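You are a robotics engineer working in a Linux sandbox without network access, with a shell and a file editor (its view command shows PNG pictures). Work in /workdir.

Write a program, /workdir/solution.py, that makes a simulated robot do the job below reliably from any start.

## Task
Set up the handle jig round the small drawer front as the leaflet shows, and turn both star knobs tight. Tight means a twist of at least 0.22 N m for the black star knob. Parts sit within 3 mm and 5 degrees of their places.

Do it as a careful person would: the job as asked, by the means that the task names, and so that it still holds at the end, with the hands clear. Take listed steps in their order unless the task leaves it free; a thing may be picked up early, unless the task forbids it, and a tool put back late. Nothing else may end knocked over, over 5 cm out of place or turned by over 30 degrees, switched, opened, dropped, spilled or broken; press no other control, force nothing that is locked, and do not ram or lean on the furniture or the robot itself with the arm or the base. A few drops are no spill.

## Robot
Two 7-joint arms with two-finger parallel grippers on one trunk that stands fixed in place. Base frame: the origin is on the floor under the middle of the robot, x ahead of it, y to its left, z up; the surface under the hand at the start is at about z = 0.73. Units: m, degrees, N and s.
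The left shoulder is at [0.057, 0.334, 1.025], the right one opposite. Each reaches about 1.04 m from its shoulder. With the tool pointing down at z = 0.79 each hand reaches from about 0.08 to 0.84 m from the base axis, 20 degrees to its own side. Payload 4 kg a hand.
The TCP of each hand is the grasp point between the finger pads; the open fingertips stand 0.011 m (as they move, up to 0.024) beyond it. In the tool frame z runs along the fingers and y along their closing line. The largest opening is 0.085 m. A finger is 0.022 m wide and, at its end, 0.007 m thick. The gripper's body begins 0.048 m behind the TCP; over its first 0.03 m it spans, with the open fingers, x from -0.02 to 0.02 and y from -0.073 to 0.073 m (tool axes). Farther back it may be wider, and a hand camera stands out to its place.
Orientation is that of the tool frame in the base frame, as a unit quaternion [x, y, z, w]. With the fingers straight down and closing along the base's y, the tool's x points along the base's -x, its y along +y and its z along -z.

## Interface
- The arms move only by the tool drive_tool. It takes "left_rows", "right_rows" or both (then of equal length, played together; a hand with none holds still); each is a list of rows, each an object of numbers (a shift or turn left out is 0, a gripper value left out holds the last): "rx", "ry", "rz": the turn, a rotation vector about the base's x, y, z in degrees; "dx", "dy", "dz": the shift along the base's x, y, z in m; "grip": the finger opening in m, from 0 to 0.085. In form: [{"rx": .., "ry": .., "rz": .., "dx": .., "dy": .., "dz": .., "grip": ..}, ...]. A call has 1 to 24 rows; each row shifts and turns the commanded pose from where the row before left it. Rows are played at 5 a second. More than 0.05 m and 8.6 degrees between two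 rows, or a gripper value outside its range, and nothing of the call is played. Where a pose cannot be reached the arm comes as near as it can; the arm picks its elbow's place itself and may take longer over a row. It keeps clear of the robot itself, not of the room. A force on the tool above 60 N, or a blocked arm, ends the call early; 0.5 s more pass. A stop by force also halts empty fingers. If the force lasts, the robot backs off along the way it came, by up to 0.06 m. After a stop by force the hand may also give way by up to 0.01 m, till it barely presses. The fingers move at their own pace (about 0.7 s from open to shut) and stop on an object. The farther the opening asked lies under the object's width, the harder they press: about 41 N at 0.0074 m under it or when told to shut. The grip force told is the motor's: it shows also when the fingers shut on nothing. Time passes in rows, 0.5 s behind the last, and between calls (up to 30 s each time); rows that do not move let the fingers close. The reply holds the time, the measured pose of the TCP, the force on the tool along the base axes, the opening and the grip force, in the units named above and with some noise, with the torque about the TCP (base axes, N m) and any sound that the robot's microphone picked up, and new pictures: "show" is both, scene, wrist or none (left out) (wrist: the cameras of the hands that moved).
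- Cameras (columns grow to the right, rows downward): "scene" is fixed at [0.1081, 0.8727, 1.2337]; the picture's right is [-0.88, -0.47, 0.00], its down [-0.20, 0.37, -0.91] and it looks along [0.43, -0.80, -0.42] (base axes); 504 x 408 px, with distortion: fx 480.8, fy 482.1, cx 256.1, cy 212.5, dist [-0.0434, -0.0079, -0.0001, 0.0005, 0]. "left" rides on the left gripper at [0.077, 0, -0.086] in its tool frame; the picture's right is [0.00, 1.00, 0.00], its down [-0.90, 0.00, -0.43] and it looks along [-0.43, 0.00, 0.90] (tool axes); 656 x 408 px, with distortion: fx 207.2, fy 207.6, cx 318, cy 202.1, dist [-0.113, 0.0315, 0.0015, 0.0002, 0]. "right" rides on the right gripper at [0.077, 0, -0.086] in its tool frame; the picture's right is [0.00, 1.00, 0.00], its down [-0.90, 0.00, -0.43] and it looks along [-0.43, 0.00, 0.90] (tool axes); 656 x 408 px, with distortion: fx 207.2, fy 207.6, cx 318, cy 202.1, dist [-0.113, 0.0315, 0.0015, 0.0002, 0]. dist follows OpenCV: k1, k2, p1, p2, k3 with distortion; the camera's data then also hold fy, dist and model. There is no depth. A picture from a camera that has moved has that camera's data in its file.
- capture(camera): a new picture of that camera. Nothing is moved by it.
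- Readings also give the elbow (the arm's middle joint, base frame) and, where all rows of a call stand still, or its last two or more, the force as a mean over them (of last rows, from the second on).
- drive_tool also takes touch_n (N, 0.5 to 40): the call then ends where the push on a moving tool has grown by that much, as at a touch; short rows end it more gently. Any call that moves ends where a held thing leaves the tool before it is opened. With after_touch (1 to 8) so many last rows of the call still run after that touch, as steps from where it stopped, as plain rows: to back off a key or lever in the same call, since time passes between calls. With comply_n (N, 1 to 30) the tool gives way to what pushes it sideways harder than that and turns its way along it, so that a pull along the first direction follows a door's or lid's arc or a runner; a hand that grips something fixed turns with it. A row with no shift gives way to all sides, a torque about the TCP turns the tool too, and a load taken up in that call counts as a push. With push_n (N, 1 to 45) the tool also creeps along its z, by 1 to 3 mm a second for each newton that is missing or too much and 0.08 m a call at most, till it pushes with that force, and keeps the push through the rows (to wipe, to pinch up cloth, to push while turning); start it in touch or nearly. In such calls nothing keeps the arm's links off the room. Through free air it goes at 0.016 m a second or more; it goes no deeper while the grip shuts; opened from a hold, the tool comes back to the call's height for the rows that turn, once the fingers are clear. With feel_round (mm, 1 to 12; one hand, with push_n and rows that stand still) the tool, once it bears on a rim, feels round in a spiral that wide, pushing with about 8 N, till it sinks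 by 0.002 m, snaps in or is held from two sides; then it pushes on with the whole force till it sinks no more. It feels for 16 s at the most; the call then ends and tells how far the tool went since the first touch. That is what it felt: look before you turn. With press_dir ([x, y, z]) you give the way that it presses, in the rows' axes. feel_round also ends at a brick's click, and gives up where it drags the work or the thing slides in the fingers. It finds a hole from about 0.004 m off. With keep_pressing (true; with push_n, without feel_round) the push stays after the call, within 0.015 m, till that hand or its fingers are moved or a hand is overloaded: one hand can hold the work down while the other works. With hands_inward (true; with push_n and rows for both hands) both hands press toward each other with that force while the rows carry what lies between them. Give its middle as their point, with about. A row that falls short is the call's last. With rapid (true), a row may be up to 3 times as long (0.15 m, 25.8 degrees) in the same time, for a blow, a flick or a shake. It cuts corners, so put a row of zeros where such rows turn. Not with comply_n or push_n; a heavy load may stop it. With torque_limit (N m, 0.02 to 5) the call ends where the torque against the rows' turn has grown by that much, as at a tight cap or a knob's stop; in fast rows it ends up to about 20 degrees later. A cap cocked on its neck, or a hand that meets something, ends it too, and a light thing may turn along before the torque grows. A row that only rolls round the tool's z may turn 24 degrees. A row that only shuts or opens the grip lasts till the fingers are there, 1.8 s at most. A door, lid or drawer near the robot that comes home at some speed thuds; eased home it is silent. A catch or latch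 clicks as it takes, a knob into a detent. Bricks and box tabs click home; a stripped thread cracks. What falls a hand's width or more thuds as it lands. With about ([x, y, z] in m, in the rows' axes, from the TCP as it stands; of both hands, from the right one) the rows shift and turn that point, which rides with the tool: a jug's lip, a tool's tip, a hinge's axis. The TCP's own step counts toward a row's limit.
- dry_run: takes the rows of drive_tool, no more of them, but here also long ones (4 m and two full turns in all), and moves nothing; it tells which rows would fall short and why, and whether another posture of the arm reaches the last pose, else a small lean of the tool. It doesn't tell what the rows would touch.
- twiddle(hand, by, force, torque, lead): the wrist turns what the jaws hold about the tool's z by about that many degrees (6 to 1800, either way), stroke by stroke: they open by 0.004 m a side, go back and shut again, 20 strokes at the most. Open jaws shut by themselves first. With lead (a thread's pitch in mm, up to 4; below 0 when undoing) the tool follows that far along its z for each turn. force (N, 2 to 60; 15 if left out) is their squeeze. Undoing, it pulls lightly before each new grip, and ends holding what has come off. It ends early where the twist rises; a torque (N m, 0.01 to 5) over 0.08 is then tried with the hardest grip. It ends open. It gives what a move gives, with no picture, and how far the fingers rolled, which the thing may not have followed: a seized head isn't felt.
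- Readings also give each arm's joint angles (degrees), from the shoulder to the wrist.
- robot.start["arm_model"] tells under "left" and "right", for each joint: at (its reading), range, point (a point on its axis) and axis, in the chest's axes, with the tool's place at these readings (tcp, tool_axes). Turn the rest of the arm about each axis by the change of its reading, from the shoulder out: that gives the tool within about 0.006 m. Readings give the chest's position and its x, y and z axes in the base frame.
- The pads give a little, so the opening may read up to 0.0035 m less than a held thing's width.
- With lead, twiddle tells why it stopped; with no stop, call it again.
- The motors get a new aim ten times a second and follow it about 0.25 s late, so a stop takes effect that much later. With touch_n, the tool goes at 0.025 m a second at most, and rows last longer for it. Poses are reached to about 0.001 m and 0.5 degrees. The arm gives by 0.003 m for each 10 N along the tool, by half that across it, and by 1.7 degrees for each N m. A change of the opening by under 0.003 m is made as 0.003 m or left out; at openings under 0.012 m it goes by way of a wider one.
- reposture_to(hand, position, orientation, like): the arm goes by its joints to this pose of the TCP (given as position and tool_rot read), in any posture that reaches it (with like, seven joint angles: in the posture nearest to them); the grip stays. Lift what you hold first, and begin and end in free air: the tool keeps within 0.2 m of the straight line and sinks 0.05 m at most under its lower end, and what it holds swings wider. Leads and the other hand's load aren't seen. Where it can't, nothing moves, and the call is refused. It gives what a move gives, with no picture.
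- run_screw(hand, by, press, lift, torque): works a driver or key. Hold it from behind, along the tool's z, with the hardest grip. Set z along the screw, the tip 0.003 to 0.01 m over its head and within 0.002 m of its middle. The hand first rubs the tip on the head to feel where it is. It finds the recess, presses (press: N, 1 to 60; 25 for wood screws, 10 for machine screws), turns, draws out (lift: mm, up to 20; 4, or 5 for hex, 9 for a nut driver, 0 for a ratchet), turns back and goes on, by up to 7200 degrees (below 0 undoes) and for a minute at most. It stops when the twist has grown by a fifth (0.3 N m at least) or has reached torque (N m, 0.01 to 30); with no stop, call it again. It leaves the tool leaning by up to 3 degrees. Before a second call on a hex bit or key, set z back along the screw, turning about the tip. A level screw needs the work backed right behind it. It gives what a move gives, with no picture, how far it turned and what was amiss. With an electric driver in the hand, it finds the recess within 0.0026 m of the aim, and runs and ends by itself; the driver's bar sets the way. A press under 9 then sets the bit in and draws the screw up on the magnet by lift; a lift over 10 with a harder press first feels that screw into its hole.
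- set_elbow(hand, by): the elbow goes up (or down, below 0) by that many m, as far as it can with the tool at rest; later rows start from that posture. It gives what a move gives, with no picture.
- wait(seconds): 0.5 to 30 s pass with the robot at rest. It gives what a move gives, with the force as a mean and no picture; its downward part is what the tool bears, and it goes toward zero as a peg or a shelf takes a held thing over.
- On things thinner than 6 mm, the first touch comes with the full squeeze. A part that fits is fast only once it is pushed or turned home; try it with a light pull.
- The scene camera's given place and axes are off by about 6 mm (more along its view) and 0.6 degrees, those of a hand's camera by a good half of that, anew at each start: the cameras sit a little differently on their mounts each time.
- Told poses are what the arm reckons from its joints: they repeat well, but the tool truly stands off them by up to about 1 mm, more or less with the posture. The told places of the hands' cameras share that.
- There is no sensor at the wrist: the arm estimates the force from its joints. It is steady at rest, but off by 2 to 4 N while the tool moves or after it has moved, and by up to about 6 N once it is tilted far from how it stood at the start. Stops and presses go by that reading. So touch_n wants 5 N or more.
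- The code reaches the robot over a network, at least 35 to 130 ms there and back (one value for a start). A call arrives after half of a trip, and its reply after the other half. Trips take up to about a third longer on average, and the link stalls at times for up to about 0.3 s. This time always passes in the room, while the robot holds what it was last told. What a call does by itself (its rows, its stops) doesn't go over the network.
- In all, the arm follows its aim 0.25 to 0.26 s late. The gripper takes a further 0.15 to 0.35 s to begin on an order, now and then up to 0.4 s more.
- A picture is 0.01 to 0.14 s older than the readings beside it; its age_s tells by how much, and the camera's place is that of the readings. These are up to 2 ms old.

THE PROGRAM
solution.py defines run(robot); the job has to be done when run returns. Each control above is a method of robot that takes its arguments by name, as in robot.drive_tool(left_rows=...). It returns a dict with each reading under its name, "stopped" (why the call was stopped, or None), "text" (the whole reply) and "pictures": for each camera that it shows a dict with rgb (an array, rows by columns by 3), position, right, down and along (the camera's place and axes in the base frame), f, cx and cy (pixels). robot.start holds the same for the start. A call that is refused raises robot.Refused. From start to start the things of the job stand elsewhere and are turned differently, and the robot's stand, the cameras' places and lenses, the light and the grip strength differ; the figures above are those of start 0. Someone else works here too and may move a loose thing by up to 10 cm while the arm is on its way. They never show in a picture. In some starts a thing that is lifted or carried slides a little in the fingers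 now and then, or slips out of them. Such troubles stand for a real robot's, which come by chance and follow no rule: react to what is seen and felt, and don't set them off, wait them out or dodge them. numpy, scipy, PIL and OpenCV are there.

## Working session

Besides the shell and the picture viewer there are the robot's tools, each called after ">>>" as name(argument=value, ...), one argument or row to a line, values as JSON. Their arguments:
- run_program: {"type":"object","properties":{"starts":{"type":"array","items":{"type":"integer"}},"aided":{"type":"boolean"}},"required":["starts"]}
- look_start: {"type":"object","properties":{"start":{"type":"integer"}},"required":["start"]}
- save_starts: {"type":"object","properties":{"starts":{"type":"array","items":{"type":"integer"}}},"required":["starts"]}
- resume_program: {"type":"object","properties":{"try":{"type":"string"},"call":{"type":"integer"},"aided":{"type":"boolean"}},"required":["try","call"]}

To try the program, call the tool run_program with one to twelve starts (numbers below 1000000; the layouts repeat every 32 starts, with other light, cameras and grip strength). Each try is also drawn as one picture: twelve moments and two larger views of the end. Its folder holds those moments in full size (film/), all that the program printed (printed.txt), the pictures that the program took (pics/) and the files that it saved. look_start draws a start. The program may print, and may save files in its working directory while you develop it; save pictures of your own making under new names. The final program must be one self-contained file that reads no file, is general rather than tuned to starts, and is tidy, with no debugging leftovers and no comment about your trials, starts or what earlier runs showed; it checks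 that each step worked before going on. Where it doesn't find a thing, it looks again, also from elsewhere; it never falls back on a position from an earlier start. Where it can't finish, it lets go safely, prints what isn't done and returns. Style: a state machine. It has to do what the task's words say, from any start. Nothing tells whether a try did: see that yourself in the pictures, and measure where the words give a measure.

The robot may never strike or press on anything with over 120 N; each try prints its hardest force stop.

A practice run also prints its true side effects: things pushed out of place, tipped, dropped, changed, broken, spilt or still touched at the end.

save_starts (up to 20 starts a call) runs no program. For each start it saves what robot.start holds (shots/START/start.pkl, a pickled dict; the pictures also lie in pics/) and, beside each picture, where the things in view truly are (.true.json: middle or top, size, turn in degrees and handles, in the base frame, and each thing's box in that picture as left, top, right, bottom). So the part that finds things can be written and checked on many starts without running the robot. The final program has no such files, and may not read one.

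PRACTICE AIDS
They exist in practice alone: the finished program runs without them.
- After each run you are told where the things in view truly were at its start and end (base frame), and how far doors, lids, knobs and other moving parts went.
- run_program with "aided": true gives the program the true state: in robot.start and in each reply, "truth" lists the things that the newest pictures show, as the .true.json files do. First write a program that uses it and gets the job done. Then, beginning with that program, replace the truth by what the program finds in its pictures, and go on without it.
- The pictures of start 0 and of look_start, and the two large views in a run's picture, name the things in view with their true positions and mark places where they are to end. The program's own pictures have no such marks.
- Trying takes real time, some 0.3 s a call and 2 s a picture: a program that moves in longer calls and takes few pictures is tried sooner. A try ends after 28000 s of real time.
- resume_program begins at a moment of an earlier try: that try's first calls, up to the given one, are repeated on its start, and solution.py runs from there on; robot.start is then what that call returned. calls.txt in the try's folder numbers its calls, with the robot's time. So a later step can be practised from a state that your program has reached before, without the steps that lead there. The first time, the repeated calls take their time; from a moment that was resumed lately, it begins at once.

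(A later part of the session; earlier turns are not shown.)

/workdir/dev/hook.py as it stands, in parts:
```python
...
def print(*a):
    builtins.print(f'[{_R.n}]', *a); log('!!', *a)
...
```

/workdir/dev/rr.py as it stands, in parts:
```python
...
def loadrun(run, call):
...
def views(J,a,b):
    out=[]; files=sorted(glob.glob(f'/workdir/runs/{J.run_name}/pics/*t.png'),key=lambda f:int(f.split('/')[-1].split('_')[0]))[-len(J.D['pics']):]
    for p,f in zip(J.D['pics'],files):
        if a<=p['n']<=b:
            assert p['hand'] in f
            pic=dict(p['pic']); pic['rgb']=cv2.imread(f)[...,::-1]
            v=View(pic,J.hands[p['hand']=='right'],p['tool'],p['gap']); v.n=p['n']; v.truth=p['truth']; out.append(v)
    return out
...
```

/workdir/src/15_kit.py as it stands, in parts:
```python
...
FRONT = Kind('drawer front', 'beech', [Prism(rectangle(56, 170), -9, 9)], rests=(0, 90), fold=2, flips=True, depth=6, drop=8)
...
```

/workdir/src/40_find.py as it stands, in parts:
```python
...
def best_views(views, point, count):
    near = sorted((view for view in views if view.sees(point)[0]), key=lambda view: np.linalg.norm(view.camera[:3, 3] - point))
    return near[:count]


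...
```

>>> run_program(
  starts=[64,65,66,67,68,69,70,71,72,73,74,75],
  aided=true,
)

```text
start 64: the program ran to its end; ended at 1307 s after 522 calls; force stops 0; side effects: none; picture: runs/029_start64/film.png
truly, at the start (base frame, m): brass dog middle [0.433, 0.217, 0.747], turned 97.0 degrees; brass dog middle [0.355, 0.353, 0.747], turned -34.0 degrees; brass dog middle [0.746, 0.406, 0.747], turned -141.0 degrees; brass dog middle [0.434, 0.057, 0.747], turned -116.0 degrees; silver drill bush middle [0.456, 0.318, 0.741], turned 78.0 degrees; silver drill bush middle [0.455, 0.179, 0.741], turned 7.0 degrees; black drill bush middle [0.431, 0.27, 0.741], turned -174.0 degrees; small drawer front middle [0.46, -0.165, 0.739], turned -166.0 degrees; dowelled fence middle [0.603, -0.21, 0.749], turned -90.0 degrees; red guide bar middle [0.725, 0.06, 0.746], turned -90.0 degrees; spacer block middle [0.806, -0.317, 0.739], turned 66.0 degrees; thick washer middle [0.735, 0.355, 0.766], turned -90.0 degrees; spacer block middle [0.751, -0.136, 0.739], turned -57.0 degrees; thick washer middle [0.735, 0.295, 0.766], turned -90.0 degrees; black star knob middle [0.681, -0.138, 0.74], turned 97.0 degrees; black star knob middle [0.802, -0.254, 0.74], turned 76.0 degrees
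truly, at the end (base frame, m): brass dog middle [0.628, 0.115, 0.753], turned -164.0 degrees; brass dog middle [0.629, 0.005, 0.753], turned -129.0 degrees; silver drill bush middle [0.589, -0.004, 0.785], turned 50.0 degrees; silver drill bush middle [0.589, 0.123, 0.785], turned 6.0 degrees; black drill bush middle [0.59, 0.059, 0.785], turned 162.0 degrees; small drawer front middle [0.59, 0.06, 0.763], turned -90.0 degrees; dowelled fence middle [0.552, 0.061, 0.756], turned -90.0 degrees; red guide bar middle [0.589, 0.059, 0.779], turned -90.0 degrees; spacer block middle [0.589, -0.065, 0.763], turned 0.0 degrees; thick washer middle [0.59, -0.065, 0.786], turned -127.0 degrees; spacer block middle [0.59, 0.185, 0.763], turned 0.0 degrees; black star knob middle [0.59, -0.065, 0.799], turned 80.0 degrees; black star knob middle [0.59, 0.185, 0.799], turned 155.0 degrees; brass knob middle [0.51, 0.485, 0.753], turned 90.0 degrees; dark drawer middle [0.53, 0.553, 0.774], turned -90.0 degrees; brass knob middle [0.56, 0.485, 0.753], turned 90.0 degrees
[121] Things round the brass dog are not where they were.
[522] The jig is set up and both knobs are tight.
522 calls, 169 pics, 1237s

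start 65: the program ran to its end; ended at 1309 s after 528 calls; force stops 0; side effects: none; picture: runs/029_start65/film.png
truly, at the start (base frame, m): brass dog middle [0.429, 0.306, 0.747], turned 155.0 degrees; brass dog middle [0.432, 0.108, 0.747], turned 30.0 degrees; brass dog middle [0.391, 0.378, 0.747], turned -42.0 degrees; brass dog middle [0.443, 0.171, 0.747], turned 6.0 degrees; silver drill bush middle [0.474, 0.398, 0.741], turned -49.0 degrees; silver drill bush middle [0.617, 0.259, 0.741], turned 6.0 degrees; black drill bush middle [0.512, 0.253, 0.741], turned -110.0 degrees; small drawer front middle [0.389, -0.257, 0.739], turned 178.0 degrees; dowelled fence middle [0.472, -0.047, 0.746], turned 89.0 degrees; red guide bar middle [0.725, 0.06, 0.746], turned -90.0 degrees; spacer block middle [0.454, -0.17, 0.739], turned 132.0 degrees; thick washer middle [0.735, 0.355, 0.766], turned -90.0 degrees; spacer block middle [0.722, -0.188, 0.739], turned -118.0 degrees; thick washer middle [0.735, 0.295, 0.766], turned -90.0 degrees; black star knob middle [0.798, -0.178, 0.74], turned 110.0 degrees; black star knob middle [0.721, -0.338, 0.74], turned -160.0 degrees
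truly, at the end (base frame, m): brass dog middle [0.629, 0.005, 0.753], turned 137.0 degrees; brass dog middle [0.629, 0.115, 0.753], turned 39.0 degrees; silver drill bush middle [0.59, 0.123, 0.785], turned -80.0 degrees; silver drill bush middle [0.59, -0.005, 0.785], turned -21.0 degrees; black drill bush middle [0.591, 0.059, 0.785], turned -131.0 degrees; small drawer front middle [0.589, 0.06, 0.763], turned -90.0 degrees; dowelled fence middle [0.551, 0.06, 0.756], turned 90.0 degrees; red guide bar middle [0.591, 0.059, 0.779], turned -90.0 degrees; spacer block middle [0.591, 0.185, 0.763], turned 90.0 degrees; thick washer middle [0.59, -0.065, 0.786], turned -132.0 degrees; black star knob middle [0.59, 0.185, 0.799], turned 150.0 degrees; black star knob middle [0.59, -0.065, 0.799], turned 153.0 degrees; brass knob middle [0.51, 0.485, 0.753], turned 90.0 degrees; dark drawer middle [0.53, 0.553, 0.774], turned -90.0 degrees; brass knob middle [0.56, 0.485, 0.753], turned 90.0 degrees; brass knob middle [0.61, 0.485, 0.753], turned 90.0 degrees
[240] The spacer block is not seen to sit in its place.
[528] The jig is set up and both knobs are tight.
528 calls, 173 pics, 1379s

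start 66: the program ran to its end; ended at 1138 s after 445 calls; force stops 0; side effects: none; picture: runs/029_start66/film.png
truly, at the start (base frame, m): brass dog middle [0.497, 0.141, 0.747], turned 173.0 degrees; brass dog middle [0.481, 0.205, 0.747], turned 127.0 degrees; brass dog middle [0.39, 0.366, 0.747], turned 91.0 degrees; brass dog middle [0.388, 0.258, 0.747], turned 1.0 degrees; silver drill bush middle [0.792, 0.353, 0.741], turned 143.0 degrees; silver drill bush middle [0.673, 0.133, 0.741], turned 146.0 degrees; black drill bush middle [0.539, 0.223, 0.741], turned 17.0 degrees; small drawer front middle [0.523, -0.26, 0.739], turned -83.0 degrees; dowelled fence middle [0.422, -0.106, 0.746], turned 151.0 degrees; red guide bar middle [0.725, 0.06, 0.746], turned -90.0 degrees; spacer block middle [0.43, 0.098, 0.739], turned 128.0 degrees; thick washer middle [0.735, 0.355, 0.766], turned -90.0 degrees; spacer block middle [0.755, -0.313, 0.739], turned 1.0 degrees; thick washer middle [0.735, 0.295, 0.766], turned -90.0 degrees; black star knob middle [0.669, -0.169, 0.74], turned 102.0 degrees; black star knob middle [0.817, -0.221, 0.74], turned -138.0 degrees
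truly, at the end (base frame, m): brass dog middle [0.629, 0.115, 0.753], turned 120.0 degrees; brass dog middle [0.629, 0.005, 0.753], turned -31.0 degrees; silver drill bush middle [0.589, -0.004, 0.785], turned 96.0 degrees; silver drill bush middle [0.591, 0.124, 0.785], turned 137.0 degrees; black drill bush middle [0.59, 0.06, 0.785], turned -100.0 degrees; small drawer front middle [0.59, 0.06, 0.763], turned -90.0 degrees; dowelled fence middle [0.551, 0.06, 0.756], turned 90.0 degrees; red guide bar middle [0.59, 0.06, 0.779], turned -90.0 degrees; spacer block middle [0.591, 0.185, 0.763], turned 179.0 degrees; thick washer middle [0.591, -0.065, 0.786], turned -130.0 degrees; spacer block middle [0.59, -0.064, 0.763], turned 0.0 degrees; black star knob middle [0.59, -0.065, 0.799], turned 79.0 degrees; black star knob middle [0.59, 0.185, 0.799], turned -63.0 degrees; brass knob middle [0.51, 0.485, 0.753], turned 90.0 degrees; dark drawer middle [0.53, 0.553, 0.774], turned -90.0 degrees; brass knob middle [0.56, 0.485, 0.753], turned 90.0 degrees
[445] The jig is set up and both knobs are tight.
445 calls, 128 pics, 1223s

start 67: the program ran to its end; ended at 1992 s after 899 calls; force stops 0; side effects: none; picture: runs/029_start67/film.png
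truly, at the start (base frame, m): brass dog middle [0.761, 0.249, 0.747], turned 22.0 degrees; brass dog middle [0.605, 0.43, 0.747], turned -68.0 degrees; brass dog middle [0.45, 0.186, 0.747], turned -109.0 degrees; brass dog middle [0.451, 0.108, 0.747], turned 89.0 degrees; silver drill bush middle [0.463, 0.294, 0.741], turned -120.0 degrees; silver drill bush middle [0.503, 0.214, 0.741], turned -107.0 degrees; black drill bush middle [0.6, 0.239, 0.741], turned -107.0 degrees; small drawer front middle [0.385, -0.115, 0.739], turned -166.0 degrees; dowelled fence middle [0.729, -0.336, 0.746], turned -21.0 degrees; red guide bar middle [0.72, 0.075, 0.746], turned -77.0 degrees; spacer block middle [0.554, -0.14, 0.739], turned -2.0 degrees; thick washer middle [0.735, 0.355, 0.766], turned -90.0 degrees; spacer block middle [0.655, -0.191, 0.739], turned 150.0 degrees; thick washer middle [0.735, 0.295, 0.766], turned -90.0 degrees; black star knob middle [0.759, -0.166, 0.74], turned 84.0 degrees; black star knob middle [0.735, -0.231, 0.74], turned 151.0 degrees
truly, at the end (base frame, m): brass dog middle [0.629, 0.115, 0.753], turned -104.0 degrees; brass dog middle [0.629, 0.006, 0.753], turned 89.0 degrees; silver drill bush middle [0.591, 0.123, 0.785], turned -137.0 degrees; silver drill bush middle [0.591, -0.005, 0.785], turned -127.0 degrees; black drill bush middle [0.591, 0.059, 0.785], turned -127.0 degrees; small drawer front middle [0.59, 0.06, 0.763], turned -90.0 degrees; dowelled fence middle [0.551, 0.06, 0.756], turned 90.0 degrees; red guide bar middle [0.591, 0.059, 0.779], turned -90.0 degrees; spacer block middle [0.591, -0.066, 0.763], turned 0.0 degrees; thick washer middle [0.59, -0.065, 0.786], turned -133.0 degrees; spacer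 block middle [0.589, 0.186, 0.763], turned 90.0 degrees; black star knob middle [0.59, 0.185, 0.799], turned 156.0 degrees; black star knob middle [0.59, -0.065, 0.799], turned 156.0 degrees; brass knob middle [0.51, 0.485, 0.753], turned 90.0 degrees; dark drawer middle [0.53, 0.553, 0.774], turned -90.0 degrees; brass knob middle [0.56, 0.485, 0.753], turned 90.0 degrees
[143] The brass dog was not held as it should be.
[279] The brass dog was not held as it should be.
[282] A move was refused: it found no way there; nothing moved
[388] The brass dog was not held as it should be.
[572] The spacer block was not held as it should be.
[898] The jig is set up and both knobs are tight.
898 calls, 301 pics, 1828s

start 68: the program ran to its end; ended at 1192 s after 449 calls; force stops 0; side effects: none; picture: runs/029_start68/film.png
truly, at the start (base frame, m): brass dog middle [0.421, 0.076, 0.747], turned 138.0 degrees; brass dog middle [0.621, 0.19, 0.747], turned 75.0 degrees; brass dog middle [0.325, 0.116, 0.747], turned 58.0 degrees; brass dog middle [0.835, 0.275, 0.747], turned -165.0 degrees; silver drill bush middle [0.516, 0.19, 0.741], turned 61.0 degrees; silver drill bush middle [0.487, 0.131, 0.74], turned -89.0 degrees; black drill bush middle [0.688, 0.209, 0.741], turned -73.0 degrees; small drawer front middle [0.421, -0.145, 0.739], turned -63.0 degrees; dowelled fence middle [0.679, -0.263, 0.746], turned 90.0 degrees; red guide bar middle [0.73, 0.012, 0.746], turned -91.0 degrees; spacer block middle [0.817, -0.356, 0.739], turned -3.0 degrees; thick washer middle [0.735, 0.305, 0.766], turned -90.0 degrees; spacer block middle [0.73, -0.344, 0.739], turned -172.0 degrees; thick washer middle [0.735, 0.245, 0.766], turned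 -90.0 degrees; black star knob middle [0.731, -0.176, 0.74], turned -152.0 degrees; black star knob middle [0.759, -0.255, 0.74], turned 112.0 degrees
truly, at the end (base frame, m): brass dog middle [0.629, 0.065, 0.753], turned 64.0 degrees; brass dog middle [0.629, -0.045, 0.753], turned 28.0 degrees; silver drill bush middle [0.59, 0.073, 0.785], turned 48.0 degrees; silver drill bush middle [0.589, -0.055, 0.785], turned 90.0 degrees; black drill bush middle [0.589, 0.01, 0.785], turned -83.0 degrees; small drawer front middle [0.59, 0.01, 0.763], turned -90.0 degrees; dowelled fence middle [0.551, 0.01, 0.756], turned 90.0 degrees; red guide bar middle [0.589, 0.009, 0.779], turned -90.0 degrees; spacer block middle [0.589, 0.136, 0.763], turned 90.0 degrees; thick washer middle [0.59, -0.115, 0.786], turned -134.0 degrees; spacer block middle [0.59, -0.115, 0.763], turned -90.0 degrees; black star knob middle [0.59, -0.115, 0.799], turned -135.0 degrees; black star knob middle [0.59, 0.135, 0.799], turned 153.0 degrees; dark drawer middle [0.53, 0.503, 0.774], turned -90.0 degrees; brass knob middle [0.61, 0.435, 0.753], turned 90.0 degrees; pale drawer middle [0.62, 0.503, 0.774], turned -90.0 degrees
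[449] The jig is set up and both knobs are tight.
449 calls, 128 pics, 1292s

start 69: the program ran to its end; ended at 1242 s after 491 calls; force stops 0; side effects: none; picture: runs/029_start69/film.png
truly, at the start (base frame, m): brass dog middle [0.67, 0.418, 0.74], turned -172.0 degrees; brass dog middle [0.412, 0.049, 0.747], turned -111.0 degrees; brass dog middle [0.68, 0.151, 0.747], turned -3.0 degrees; brass dog middle [0.507, -0.023, 0.747], turned 155.0 degrees; silver drill bush middle [0.483, 0.248, 0.741], turned 112.0 degrees; silver drill bush middle [0.487, 0.434, 0.741], turned -123.0 degrees; black drill bush middle [0.452, 0.382, 0.741], turned 53.0 degrees; small drawer front middle [0.434, -0.188, 0.739], turned -32.0 degrees; dowelled fence middle [0.65, -0.307, 0.746], turned 95.0 degrees; red guide bar middle [0.725, 0.06, 0.746], turned -90.0 degrees; spacer block middle [0.534, -0.352, 0.739], turned 30.0 degrees; thick washer middle [0.735, 0.355, 0.766], turned -90.0 degrees; spacer block middle [0.716, -0.375, 0.739], turned -96.0 degrees; thick washer middle [0.735, 0.295, 0.766], turned -90.0 degrees; black star knob middle [0.661, -0.118, 0.74], turned 96.0 degrees; black star knob middle [0.717, -0.296, 0.74], turned 29.0 degrees
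truly, at the end (base frame, m): brass dog middle [0.629, 0.005, 0.753], turned -127.0 degrees; brass dog middle [0.629, 0.115, 0.753], turned -13.0 degrees; silver drill bush middle [0.59, -0.004, 0.785], turned -114.0 degrees; silver drill bush middle [0.591, 0.124, 0.785], turned -156.0 degrees; black drill bush middle [0.591, 0.061, 0.785], turned 24.0 degrees; small drawer front middle [0.591, 0.059, 0.763], turned -90.0 degrees; dowelled fence middle [0.551, 0.06, 0.756], turned 90.0 degrees; red guide bar middle [0.591, 0.061, 0.779], turned -90.0 degrees; spacer block middle [0.591, -0.064, 0.763], turned 90.0 degrees; thick washer middle [0.59, -0.066, 0.786], turned -129.0 degrees; spacer block middle [0.591, 0.186, 0.763], turned 0.0 degrees; black star knob middle [0.59, 0.185, 0.799], turned 78.0 degrees; black star knob middle [0.59, -0.065, 0.799], turned 9.0 degrees; brass knob middle [0.51, 0.485, 0.753], turned 90.0 degrees; dark drawer middle [0.53, 0.553, 0.774], turned -90.0 degrees; brass knob middle [0.56, 0.485, 0.753], turned 90.0 degrees
[173] The brass dog has been moved to where there is more room.
[491] The jig is set up and both knobs are tight.
491 calls, 132 pics, 1232s

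start 70: the program ran to its end; ended at 1370 s after 567 calls; force stops 0; side effects: none; picture: runs/029_start70/film.png
truly, at the start (base frame, m): brass dog middle [0.716, 0.33, 0.747], turned 120.0 degrees; brass dog middle [0.398, 0.162, 0.747], turned 61.0 degrees; brass dog middle [0.663, 0.319, 0.747], turned 54.0 degrees; brass dog middle [0.455, 0.022, 0.747], turned -88.0 degrees; silver drill bush middle [0.478, 0.326, 0.741], turned -178.0 degrees; silver drill bush middle [0.43, 0.103, 0.741], turned -49.0 degrees; black drill bush middle [0.687, -0.001, 0.74], turned 88.0 degrees; small drawer front middle [0.443, -0.33, 0.739], turned -135.0 degrees; dowelled fence middle [0.399, -0.19, 0.746], turned 174.0 degrees; red guide bar middle [0.725, -0.04, 0.746], turned -90.0 degrees; spacer block middle [0.441, -0.068, 0.739], turned 54.0 degrees; thick washer middle [0.735, 0.255, 0.766], turned -90.0 degrees; spacer block middle [0.729, -0.402, 0.739], turned 27.0 degrees; thick washer middle [0.735, 0.195, 0.766], turned -90.0 degrees; black star knob middle [0.734, -0.28, 0.74], turned 53.0 degrees; black star knob middle [0.824, -0.347, 0.74], turned 101.0 degrees
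truly, at the end (base frame, m): brass dog middle [0.629, -0.095, 0.753], turned 21.0 degrees; brass dog middle [0.629, 0.015, 0.753], turned -94.0 degrees; silver drill bush middle [0.59, -0.105, 0.785], turned 155.0 degrees; silver drill bush middle [0.59, 0.023, 0.785], turned -44.0 degrees; black drill bush middle [0.59, -0.041, 0.785], turned 52.0 degrees; small drawer front middle [0.59, -0.04, 0.763], turned -90.0 degrees; dowelled fence middle [0.551, -0.04, 0.756], turned -90.0 degrees; red guide bar middle [0.59, -0.041, 0.779], turned -90.0 degrees; spacer block middle [0.591, 0.085, 0.763], turned 90.0 degrees; thick washer middle [0.591, -0.164, 0.786], turned -112.0 degrees; spacer block middle [0.589, -0.165, 0.763], turned 0.0 degrees; thick washer middle [0.59, 0.086, 0.786], turned -100.0 degrees; black star knob middle [0.59, -0.165, 0.799], turned 2.0 degrees; black star knob middle [0.59, 0.085, 0.799], turned 150.0 degrees; brass knob middle [0.51, 0.385, 0.753], turned 90.0 degrees; dark drawer middle [0.53, 0.453, 0.774], turned -90.0 degrees
[216] Things round the spacer block are not where they were.
[423] The black bush has been moved to where there is more room.
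[567] The jig is set up and both knobs are tight.
567 calls, 175 pics, 1428s

start 71: the program ran to its end; ended at 1307 s after 538 calls; force stops 0; side effects: none; picture: runs/029_start71/film.png
truly, at the start (base frame, m): brass dog middle [0.712, 0.142, 0.747], turned 178.0 degrees; brass dog middle [0.455, 0.332, 0.747], turned 32.0 degrees; brass dog middle [0.383, 0.103, 0.747], turned -86.0 degrees; brass dog middle [0.712, 0.297, 0.747], turned -24.0 degrees; silver drill bush middle [0.652, 0.141, 0.741], turned -13.0 degrees; silver drill bush middle [0.491, 0.09, 0.741], turned 97.0 degrees; black drill bush middle [0.427, 0.231, 0.741], turned 170.0 degrees; small drawer front middle [0.529, -0.288, 0.739], turned -87.0 degrees; dowelled fence middle [0.603, -0.31, 0.749], turned -90.0 degrees; red guide bar middle [0.724, -0.038, 0.746], turned -86.0 degrees; spacer block middle [0.339, -0.254, 0.739], turned 131.0 degrees; thick washer middle [0.735, 0.255, 0.766], turned -90.0 degrees; spacer block middle [0.751, -0.361, 0.739], turned -151.0 degrees; thick washer middle [0.735, 0.195, 0.766], turned -90.0 degrees; black star knob middle [0.703, -0.26, 0.74], turned 80.0 degrees; black star knob middle [0.829, -0.313, 0.74], turned 142.0 degrees
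truly, at the end (base frame, m): brass dog middle [0.629, 0.015, 0.753], turned 169.0 degrees; brass dog middle [0.629, -0.095, 0.753], turned -26.0 degrees; silver drill bush middle [0.59, 0.023, 0.785], turned -27.0 degrees; silver drill bush middle [0.591, -0.105, 0.785], turned 79.0 degrees; black drill bush middle [0.59, -0.041, 0.785], turned 167.0 degrees; small drawer front middle [0.59, -0.04, 0.763], turned -90.0 degrees; dowelled fence middle [0.551, -0.04, 0.756], turned -90.0 degrees; red guide bar middle [0.59, -0.041, 0.779], turned -90.0 degrees; spacer block middle [0.59, 0.084, 0.763], turned 89.0 degrees; thick washer middle [0.59, -0.165, 0.786], turned -93.0 degrees; spacer block middle [0.591, -0.164, 0.763], turned -90.0 degrees; black star knob middle [0.59, -0.165, 0.799], turned 82.0 degrees; black star knob middle [0.59, 0.085, 0.799], turned 152.0 degrees; brass knob middle [0.51, 0.385, 0.753], turned 90.0 degrees; dark drawer middle [0.53, 0.453, 0.774], turned -90.0 degrees; brass knob middle [0.56, 0.385, 0.753], turned 90.0 degrees
[236] The spacer block was not held as it should be.
[538] The jig is set up and both knobs are tight.
538 calls, 171 pics, 1257s

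start 72: the program ran to its end; ended at 715 s after 394 calls; force stops 0; side effects: none; picture: runs/029_start72/film.png
truly, at the start (base frame, m): brass dog middle [0.531, 0.161, 0.747], turned 13.0 degrees; brass dog middle [0.388, 0.073, 0.747], turned 68.0 degrees; brass dog middle [0.625, 0.316, 0.747], turned 108.0 degrees; brass dog middle [0.686, 0.317, 0.747], turned 157.0 degrees; silver drill bush middle [0.465, 0.168, 0.741], turned -146.0 degrees; silver drill bush middle [0.468, 0.232, 0.741], turned -141.0 degrees; black drill bush middle [0.812, 0.225, 0.741], turned 145.0 degrees; small drawer front middle [0.398, -0.179, 0.739], turned 4.0 degrees; dowelled fence middle [0.66, -0.317, 0.746], turned 63.0 degrees; red guide bar middle [0.725, -0.039, 0.746], turned -93.0 degrees; spacer block middle [0.671, -0.439, 0.739], turned 178.0 degrees; thick washer middle [0.735, 0.255, 0.766], turned -90.0 degrees; spacer block middle [0.833, -0.319, 0.739], turned -5.0 degrees; thick washer middle [0.735, 0.195, 0.766], turned -90.0 degrees; black star knob middle [0.767, -0.226, 0.74], turned 95.0 degrees; black star knob middle [0.765, -0.335, 0.74], turned 117.0 degrees
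truly, at the end (base frame, m): brass dog middle [0.59, -0.136, 0.753], turned -23.0 degrees; brass dog middle [0.629, 0.015, 0.753], turned 72.0 degrees; brass dog middle [0.59, 0.056, 0.753], turned 109.0 degrees; brass dog middle [0.629, -0.095, 0.753], turned 89.0 degrees; silver drill bush middle [0.465, 0.168, 0.741], turned -146.0 degrees; silver drill bush middle [0.468, 0.232, 0.741], turned -141.0 degrees; black drill bush middle [0.812, 0.225, 0.741], turned 145.0 degrees; small drawer front middle [0.49, -0.069, 0.751], turned 89.0 degrees; dowelled fence middle [0.551, -0.04, 0.756], turned 90.0 degrees; red guide bar middle [0.725, -0.039, 0.746], turned -93.0 degrees; spacer block middle [0.671, -0.439, 0.739], turned 178.0 degrees; thick washer middle [0.735, 0.255, 0.766], turned -90.0 degrees; spacer block middle [0.833, -0.319, 0.739], turned -5.0 degrees; thick washer middle [0.735, 0.195, 0.766], turned -90.0 degrees; black star knob middle [0.767, -0.226, 0.74], turned 95.0 degrees; black star knob middle [0.765, -0.335, 0.74], turned 117.0 degrees
[199] The drawer front was not held as it should be.
[298] No hand can take the drawer front.
[394] No hand can take the drawer front.
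394 calls, 150 pics, 943s

start 73: the program ran to its end; ended at 1138 s after 423 calls; force stops 0; side effects: none; picture: runs/029_start73/film.png
truly, at the start (base frame, m): brass dog middle [0.556, 0.318, 0.747], turned 141.0 degrees; brass dog middle [0.386, 0.135, 0.747], turned 102.0 degrees; brass dog middle [0.867, 0.233, 0.747], turned 61.0 degrees; brass dog middle [0.665, 0.129, 0.747], turned -121.0 degrees; silver drill bush middle [0.825, 0.195, 0.741], turned -9.0 degrees; silver drill bush middle [0.671, 0.301, 0.741], turned 65.0 degrees; black drill bush middle [0.559, 0.157, 0.741], turned -135.0 degrees; small drawer front middle [0.424, -0.307, 0.739], turned -34.0 degrees; dowelled fence middle [0.654, -0.344, 0.746], turned -96.0 degrees; red guide bar middle [0.726, -0.02, 0.746], turned -86.0 degrees; spacer block middle [0.458, -0.15, 0.739], turned -76.0 degrees; thick washer middle [0.735, 0.255, 0.766], turned -90.0 degrees; spacer block middle [0.659, -0.226, 0.739], turned -40.0 degrees; thick washer middle [0.735, 0.195, 0.766], turned -90.0 degrees; black star knob middle [0.735, -0.247, 0.74], turned 94.0 degrees; black star knob middle [0.716, -0.384, 0.74], turned -1.0 degrees
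truly, at the end (base frame, m): brass dog middle [0.628, 0.015, 0.753], turned 115.0 degrees; brass dog middle [0.629, -0.094, 0.753], turned -145.0 degrees; silver drill bush middle [0.591, -0.104, 0.785], turned -45.0 degrees; silver drill bush middle [0.591, 0.024, 0.785], turned 33.0 degrees; black drill bush middle [0.591, -0.04, 0.785], turned -155.0 degrees; small drawer front middle [0.59, -0.04, 0.763], turned -90.0 degrees; dowelled fence middle [0.551, -0.039, 0.756], turned -90.0 degrees; red guide bar middle [0.591, -0.04, 0.779], turned -90.0 degrees; spacer block middle [0.59, -0.164, 0.763], turned -90.0 degrees; spacer block middle [0.59, 0.086, 0.763], turned -90.0 degrees; thick washer middle [0.59, -0.164, 0.786], turned -124.0 degrees; black star knob middle [0.59, 0.085, 0.799], turned 82.0 degrees; black star knob middle [0.59, -0.165, 0.799], turned 10.0 degrees; brass knob middle [0.51, 0.385, 0.753], turned 90.0 degrees; dark drawer middle [0.53, 0.453, 0.774], turned -90.0 degrees; brass knob middle [0.56, 0.385, 0.753], turned 90.0 degrees
[423] The jig is set up and both knobs are tight.
423 calls, 127 pics, 1085s

start 74: the program ran to its end; ended at 1120 s after 430 calls; force stops 0; side effects: none; picture: runs/029_start74/film.png
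truly, at the start (base frame, m): brass dog middle [0.437, 0.37, 0.747], turned 60.0 degrees; brass dog middle [0.453, 0.457, 0.747], turned -109.0 degrees; brass dog middle [0.88, 0.305, 0.747], turned 90.0 degrees; brass dog middle [0.443, 0.279, 0.747], turned 128.0 degrees; silver drill bush middle [0.476, 0.22, 0.741], turned -171.0 degrees; silver drill bush middle [0.49, 0.051, 0.741], turned -24.0 degrees; black drill bush middle [0.654, 0.247, 0.741], turned 38.0 degrees; small drawer front middle [0.467, -0.247, 0.739], turned 100.0 degrees; dowelled fence middle [0.716, -0.326, 0.746], turned -10.0 degrees; red guide bar middle [0.721, 0.056, 0.746], turned -90.0 degrees; spacer block middle [0.669, -0.222, 0.739], turned -85.0 degrees; thick washer middle [0.735, 0.355, 0.766], turned -90.0 degrees; spacer block middle [0.825, -0.237, 0.739], turned -166.0 degrees; thick washer middle [0.735, 0.295, 0.766], turned -90.0 degrees; black star knob middle [0.736, -0.149, 0.74], turned 97.0 degrees; black star knob middle [0.753, -0.265, 0.74], turned 82.0 degrees
truly, at the end (base frame, m): brass dog middle [0.629, 0.115, 0.753], turned 37.0 degrees; brass dog middle [0.629, 0.005, 0.753], turned -159.0 degrees; silver drill bush middle [0.591, 0.123, 0.785], turned -175.0 degrees; silver drill bush middle [0.59, -0.004, 0.785], turned -32.0 degrees; black drill bush middle [0.591, 0.059, 0.785], turned 20.0 degrees; small drawer front middle [0.591, 0.059, 0.763], turned 90.0 degrees; dowelled fence middle [0.551, 0.06, 0.756], turned 90.0 degrees; red guide bar middle [0.591, 0.059, 0.779], turned -90.0 degrees; spacer block middle [0.591, -0.064, 0.763], turned -90.0 degrees; thick washer middle [0.59, -0.066, 0.786], turned -122.0 degrees; black star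 knob middle [0.59, 0.185, 0.799], turned 148.0 degrees; black star knob middle [0.59, -0.065, 0.799], turned 79.0 degrees; brass knob middle [0.51, 0.485, 0.753], turned 90.0 degrees; dark drawer middle [0.53, 0.553, 0.774], turned -90.0 degrees; brass knob middle [0.56, 0.485, 0.753], turned 90.0 degrees; brass knob middle [0.61, 0.485, 0.753], turned 90.0 degrees
[430] The jig is set up and both knobs are tight.
430 calls, 127 pics, 1096s

start 75: the program ran to its end; ended at 1124 s after 427 calls; force stops 0; side effects: none; picture: runs/029_start75/film.png
truly, at the start (base frame, m): brass dog middle [0.411, 0.121, 0.747], turned 52.0 degrees; brass dog middle [0.477, 0.057, 0.747], turned -151.0 degrees; brass dog middle [0.312, 0.264, 0.747], turned 29.0 degrees; brass dog middle [0.728, 0.416, 0.747], turned 125.0 degrees; silver drill bush middle [0.476, 0.146, 0.741], turned 32.0 degrees; silver drill bush middle [0.492, 0.101, 0.741], turned -153.0 degrees; black drill bush middle [0.45, 0.212, 0.741], turned 151.0 degrees; small drawer front middle [0.448, -0.16, 0.739], turned 165.0 degrees; dowelled fence middle [0.859, -0.206, 0.746], turned -110.0 degrees; red guide bar middle [0.725, 0.06, 0.746], turned -90.0 degrees; spacer block middle [0.61, -0.114, 0.739], turned -69.0 degrees; thick washer middle [0.735, 0.355, 0.766], turned -90.0 degrees; spacer block middle [0.525, -0.368, 0.739], turned 176.0 degrees; thick washer middle [0.735, 0.295, 0.766], turned -90.0 degrees; black star knob middle [0.704, -0.17, 0.74], turned 156.0 degrees; black star knob middle [0.74, -0.262, 0.74], turned 122.0 degrees
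truly, at the end (base frame, m): brass dog middle [0.629, 0.115, 0.753], turned 61.0 degrees; brass dog middle [0.629, 0.006, 0.753], turned -144.0 degrees; silver drill bush middle [0.589, 0.124, 0.785], turned 31.0 degrees; silver drill bush middle [0.59, -0.003, 0.785], turned -170.0 degrees; black drill bush middle [0.59, 0.06, 0.785], turned 140.0 degrees; small drawer front middle [0.59, 0.06, 0.763], turned 90.0 degrees; dowelled fence middle [0.551, 0.06, 0.756], turned -90.0 degrees; red guide bar middle [0.589, 0.06, 0.779], turned -90.0 degrees; spacer block middle [0.59, 0.186, 0.763], turned -90.0 degrees; spacer block middle [0.59, -0.064, 0.763], turned -180.0 degrees; thick washer middle [0.59, -0.065, 0.786], turned -106.0 degrees; black star knob middle [0.59, -0.065, 0.799], turned 151.0 degrees; black star knob middle [0.59, 0.185, 0.799], turned 151.0 degrees; brass knob middle [0.51, 0.485, 0.753], turned 90.0 degrees; dark drawer middle [0.53, 0.553, 0.774], turned -90.0 degrees; brass knob middle [0.61, 0.485, 0.753], turned 90.0 degrees
[427] The jig is set up and both knobs are tight.
427 calls, 127 pics, 1107s
```

```bash
cd /workdir && awk '/== choose @18/,/== survey @199/' runs/029_start72/log.txt | cut -c1-200 | tail -32; grep -A16 "== survey @199" runs/029_start72/log.txt | head -1; grep "drawer front 0" runs/029_start72/log.txt | tail -2; cat > /tmp/t5.py <<'EOF'
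exec(open('/workdir/dev/why.py').read())
J=loadrun('029_start72',298); V=views(J,199,298); B=J.bench
f=[b for b in B.loose if b.kind is FRONT][0]
W=best_views(V,f.position,4)
print([t for t in W[0].truth if 'front' in t['name']])
cv2.imwrite('v/o.png',np.vstack([np.hstack([v.rgb for v in W[:2]]),np.hstack([v.rgb for v in W[2:]])])[...,::-1])
EOF
python /tmp/t5.py
```

```text
== choose @187 530s
   plan right drawer front cost 1.97 pick [ 398.5 -179.6  761.6] [  -0.    -0.  -176.3] open 56/72 goal [590.3 -40.5 763.2] [-179.9    0.     0. ] slot True drop 7.8
== approach @187 530s
   > plan_route 5 z850
  188 t350 r 13  [ 397.9 -178.9  806.5] [   0.1   -0.2 -176.3] F[-0.5  0.3 -1.5] g26.9 E[ 229 -186 1382]  
  189 t352 r 2  [ 397.8 -179.2  806.2] [   0.    -0.  -176.3] F[-0.6 -0.1 -1.8] g71.7 E[ 230 -186 1381]  
  190 t353 r 1 {'show': 'wrist'} [ 397.8 -179.2  806.2] [   0.    -0.  -176.3] F[-0.5 -0.2 -1.9] g71.7 E[ 230 -186 1381]  
   > refresh True 0.75 [ 398.4 -180.   739.2] [93.6  0.   0. ]
   plan right drawer front cost 1.81 pick [ 398.4 -180.   761.8] [  -0.     0.  -176.4] open 56/72 goal [590.3 -40.5 763.2] [-179.9    0.     0. ] slot True drop 7.8
== grasp @190 535s
   > plan_route 5 z807
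  191 t354 r 1  [ 398.3 -179.9  806. ] [   0.    -0.  -176.3] F[-0.6 -0.1 -2.2] g71.7 E[ 231 -185 1380]  
  192 t357 r 12 {'touch_n': 7.0} [ 397.6 -179.9  761.4] [  -0.     0.1 -176.3] F[-1.1 -0.5  0.4] g71.7 E[ 266 -174 1356]  
  193 t359 r 2  [ 397.6 -179.8  761.9] [   0.    -0.  -176.3] F[-0.4 -1.   0.5] g56.0 E[ 266 -174 1356]  
  194 t361 r 7 {'touch_n': 20} [ 398.1 -179.8  792. ] [   0.    -0.  -176.2] F[-1.1  1.3 -2.8] g56.0 E[ 240 -180 1374]  
  195 t362 r 1 {'show': 'wrist'} [ 398.  -180.   791.6] [  -0.     0.1 -176.3] F[-1.2  1.4 -2.9] g56.0 E[ 242 -180 1374]  
   > fit_held drawer front 0.69 moved [ 0.6 -1.  -0. ] [-0.   0.1  0.2] at [ 399.4 -181.2  768.9] [93.9  0.   0.2]
== carry @195 543s
   > plan_route 5 z810
  196 t365 r 14  [545.3 -72.5 812.9] [  -0.1    0.1 -110.2] F[-1.2 -0.7 -1.8] g44.8 E[ 317 -168 1316] stopped in row 12 (right hand): the held thing left the tool; the commanded pose is now the measur
== recover @196 545s
  197 t367 r wait {'seconds': 1.5} [545.3 -72.4 812.8] [  -0.1    0.1 -110.2] F[-1.5 -0.9 -1.8] g0.0 E[ 316 -169 1316]  
  198 t369 r 2  [545.3 -72.4 812.8] [  -0.1   -0.1 -110.2] F[-1.6 -0.9 -1.7] g67.8 E[ 316 -169 1316]  
  199 t370 r 4  [545.2 -72.4 859. ] [  -0.    -0.2 -110.2] F[-0.1 -0.5 -2.2] g67.8 E[ 300 -180 1335]  
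!! The drawer front was not held as it should be.
== survey @199 547s
== survey @199 547s
   > measure drawer front 0.11 off [-0.7  0.2  0.2] [0.8 0.  0.1]
     drawer front 0.63 [490.3 -69.3 751. ] [ -1.3 -27.8   0. ]
[{'name': 'small drawer front', 'centre': [0.49, -0.069, 0.751], 'size': [0.17, 0.056, 0.018], 'yaw': 89.0, 'tilt': 28, 'foot_top_z': [0.73, 0.771]}]
```

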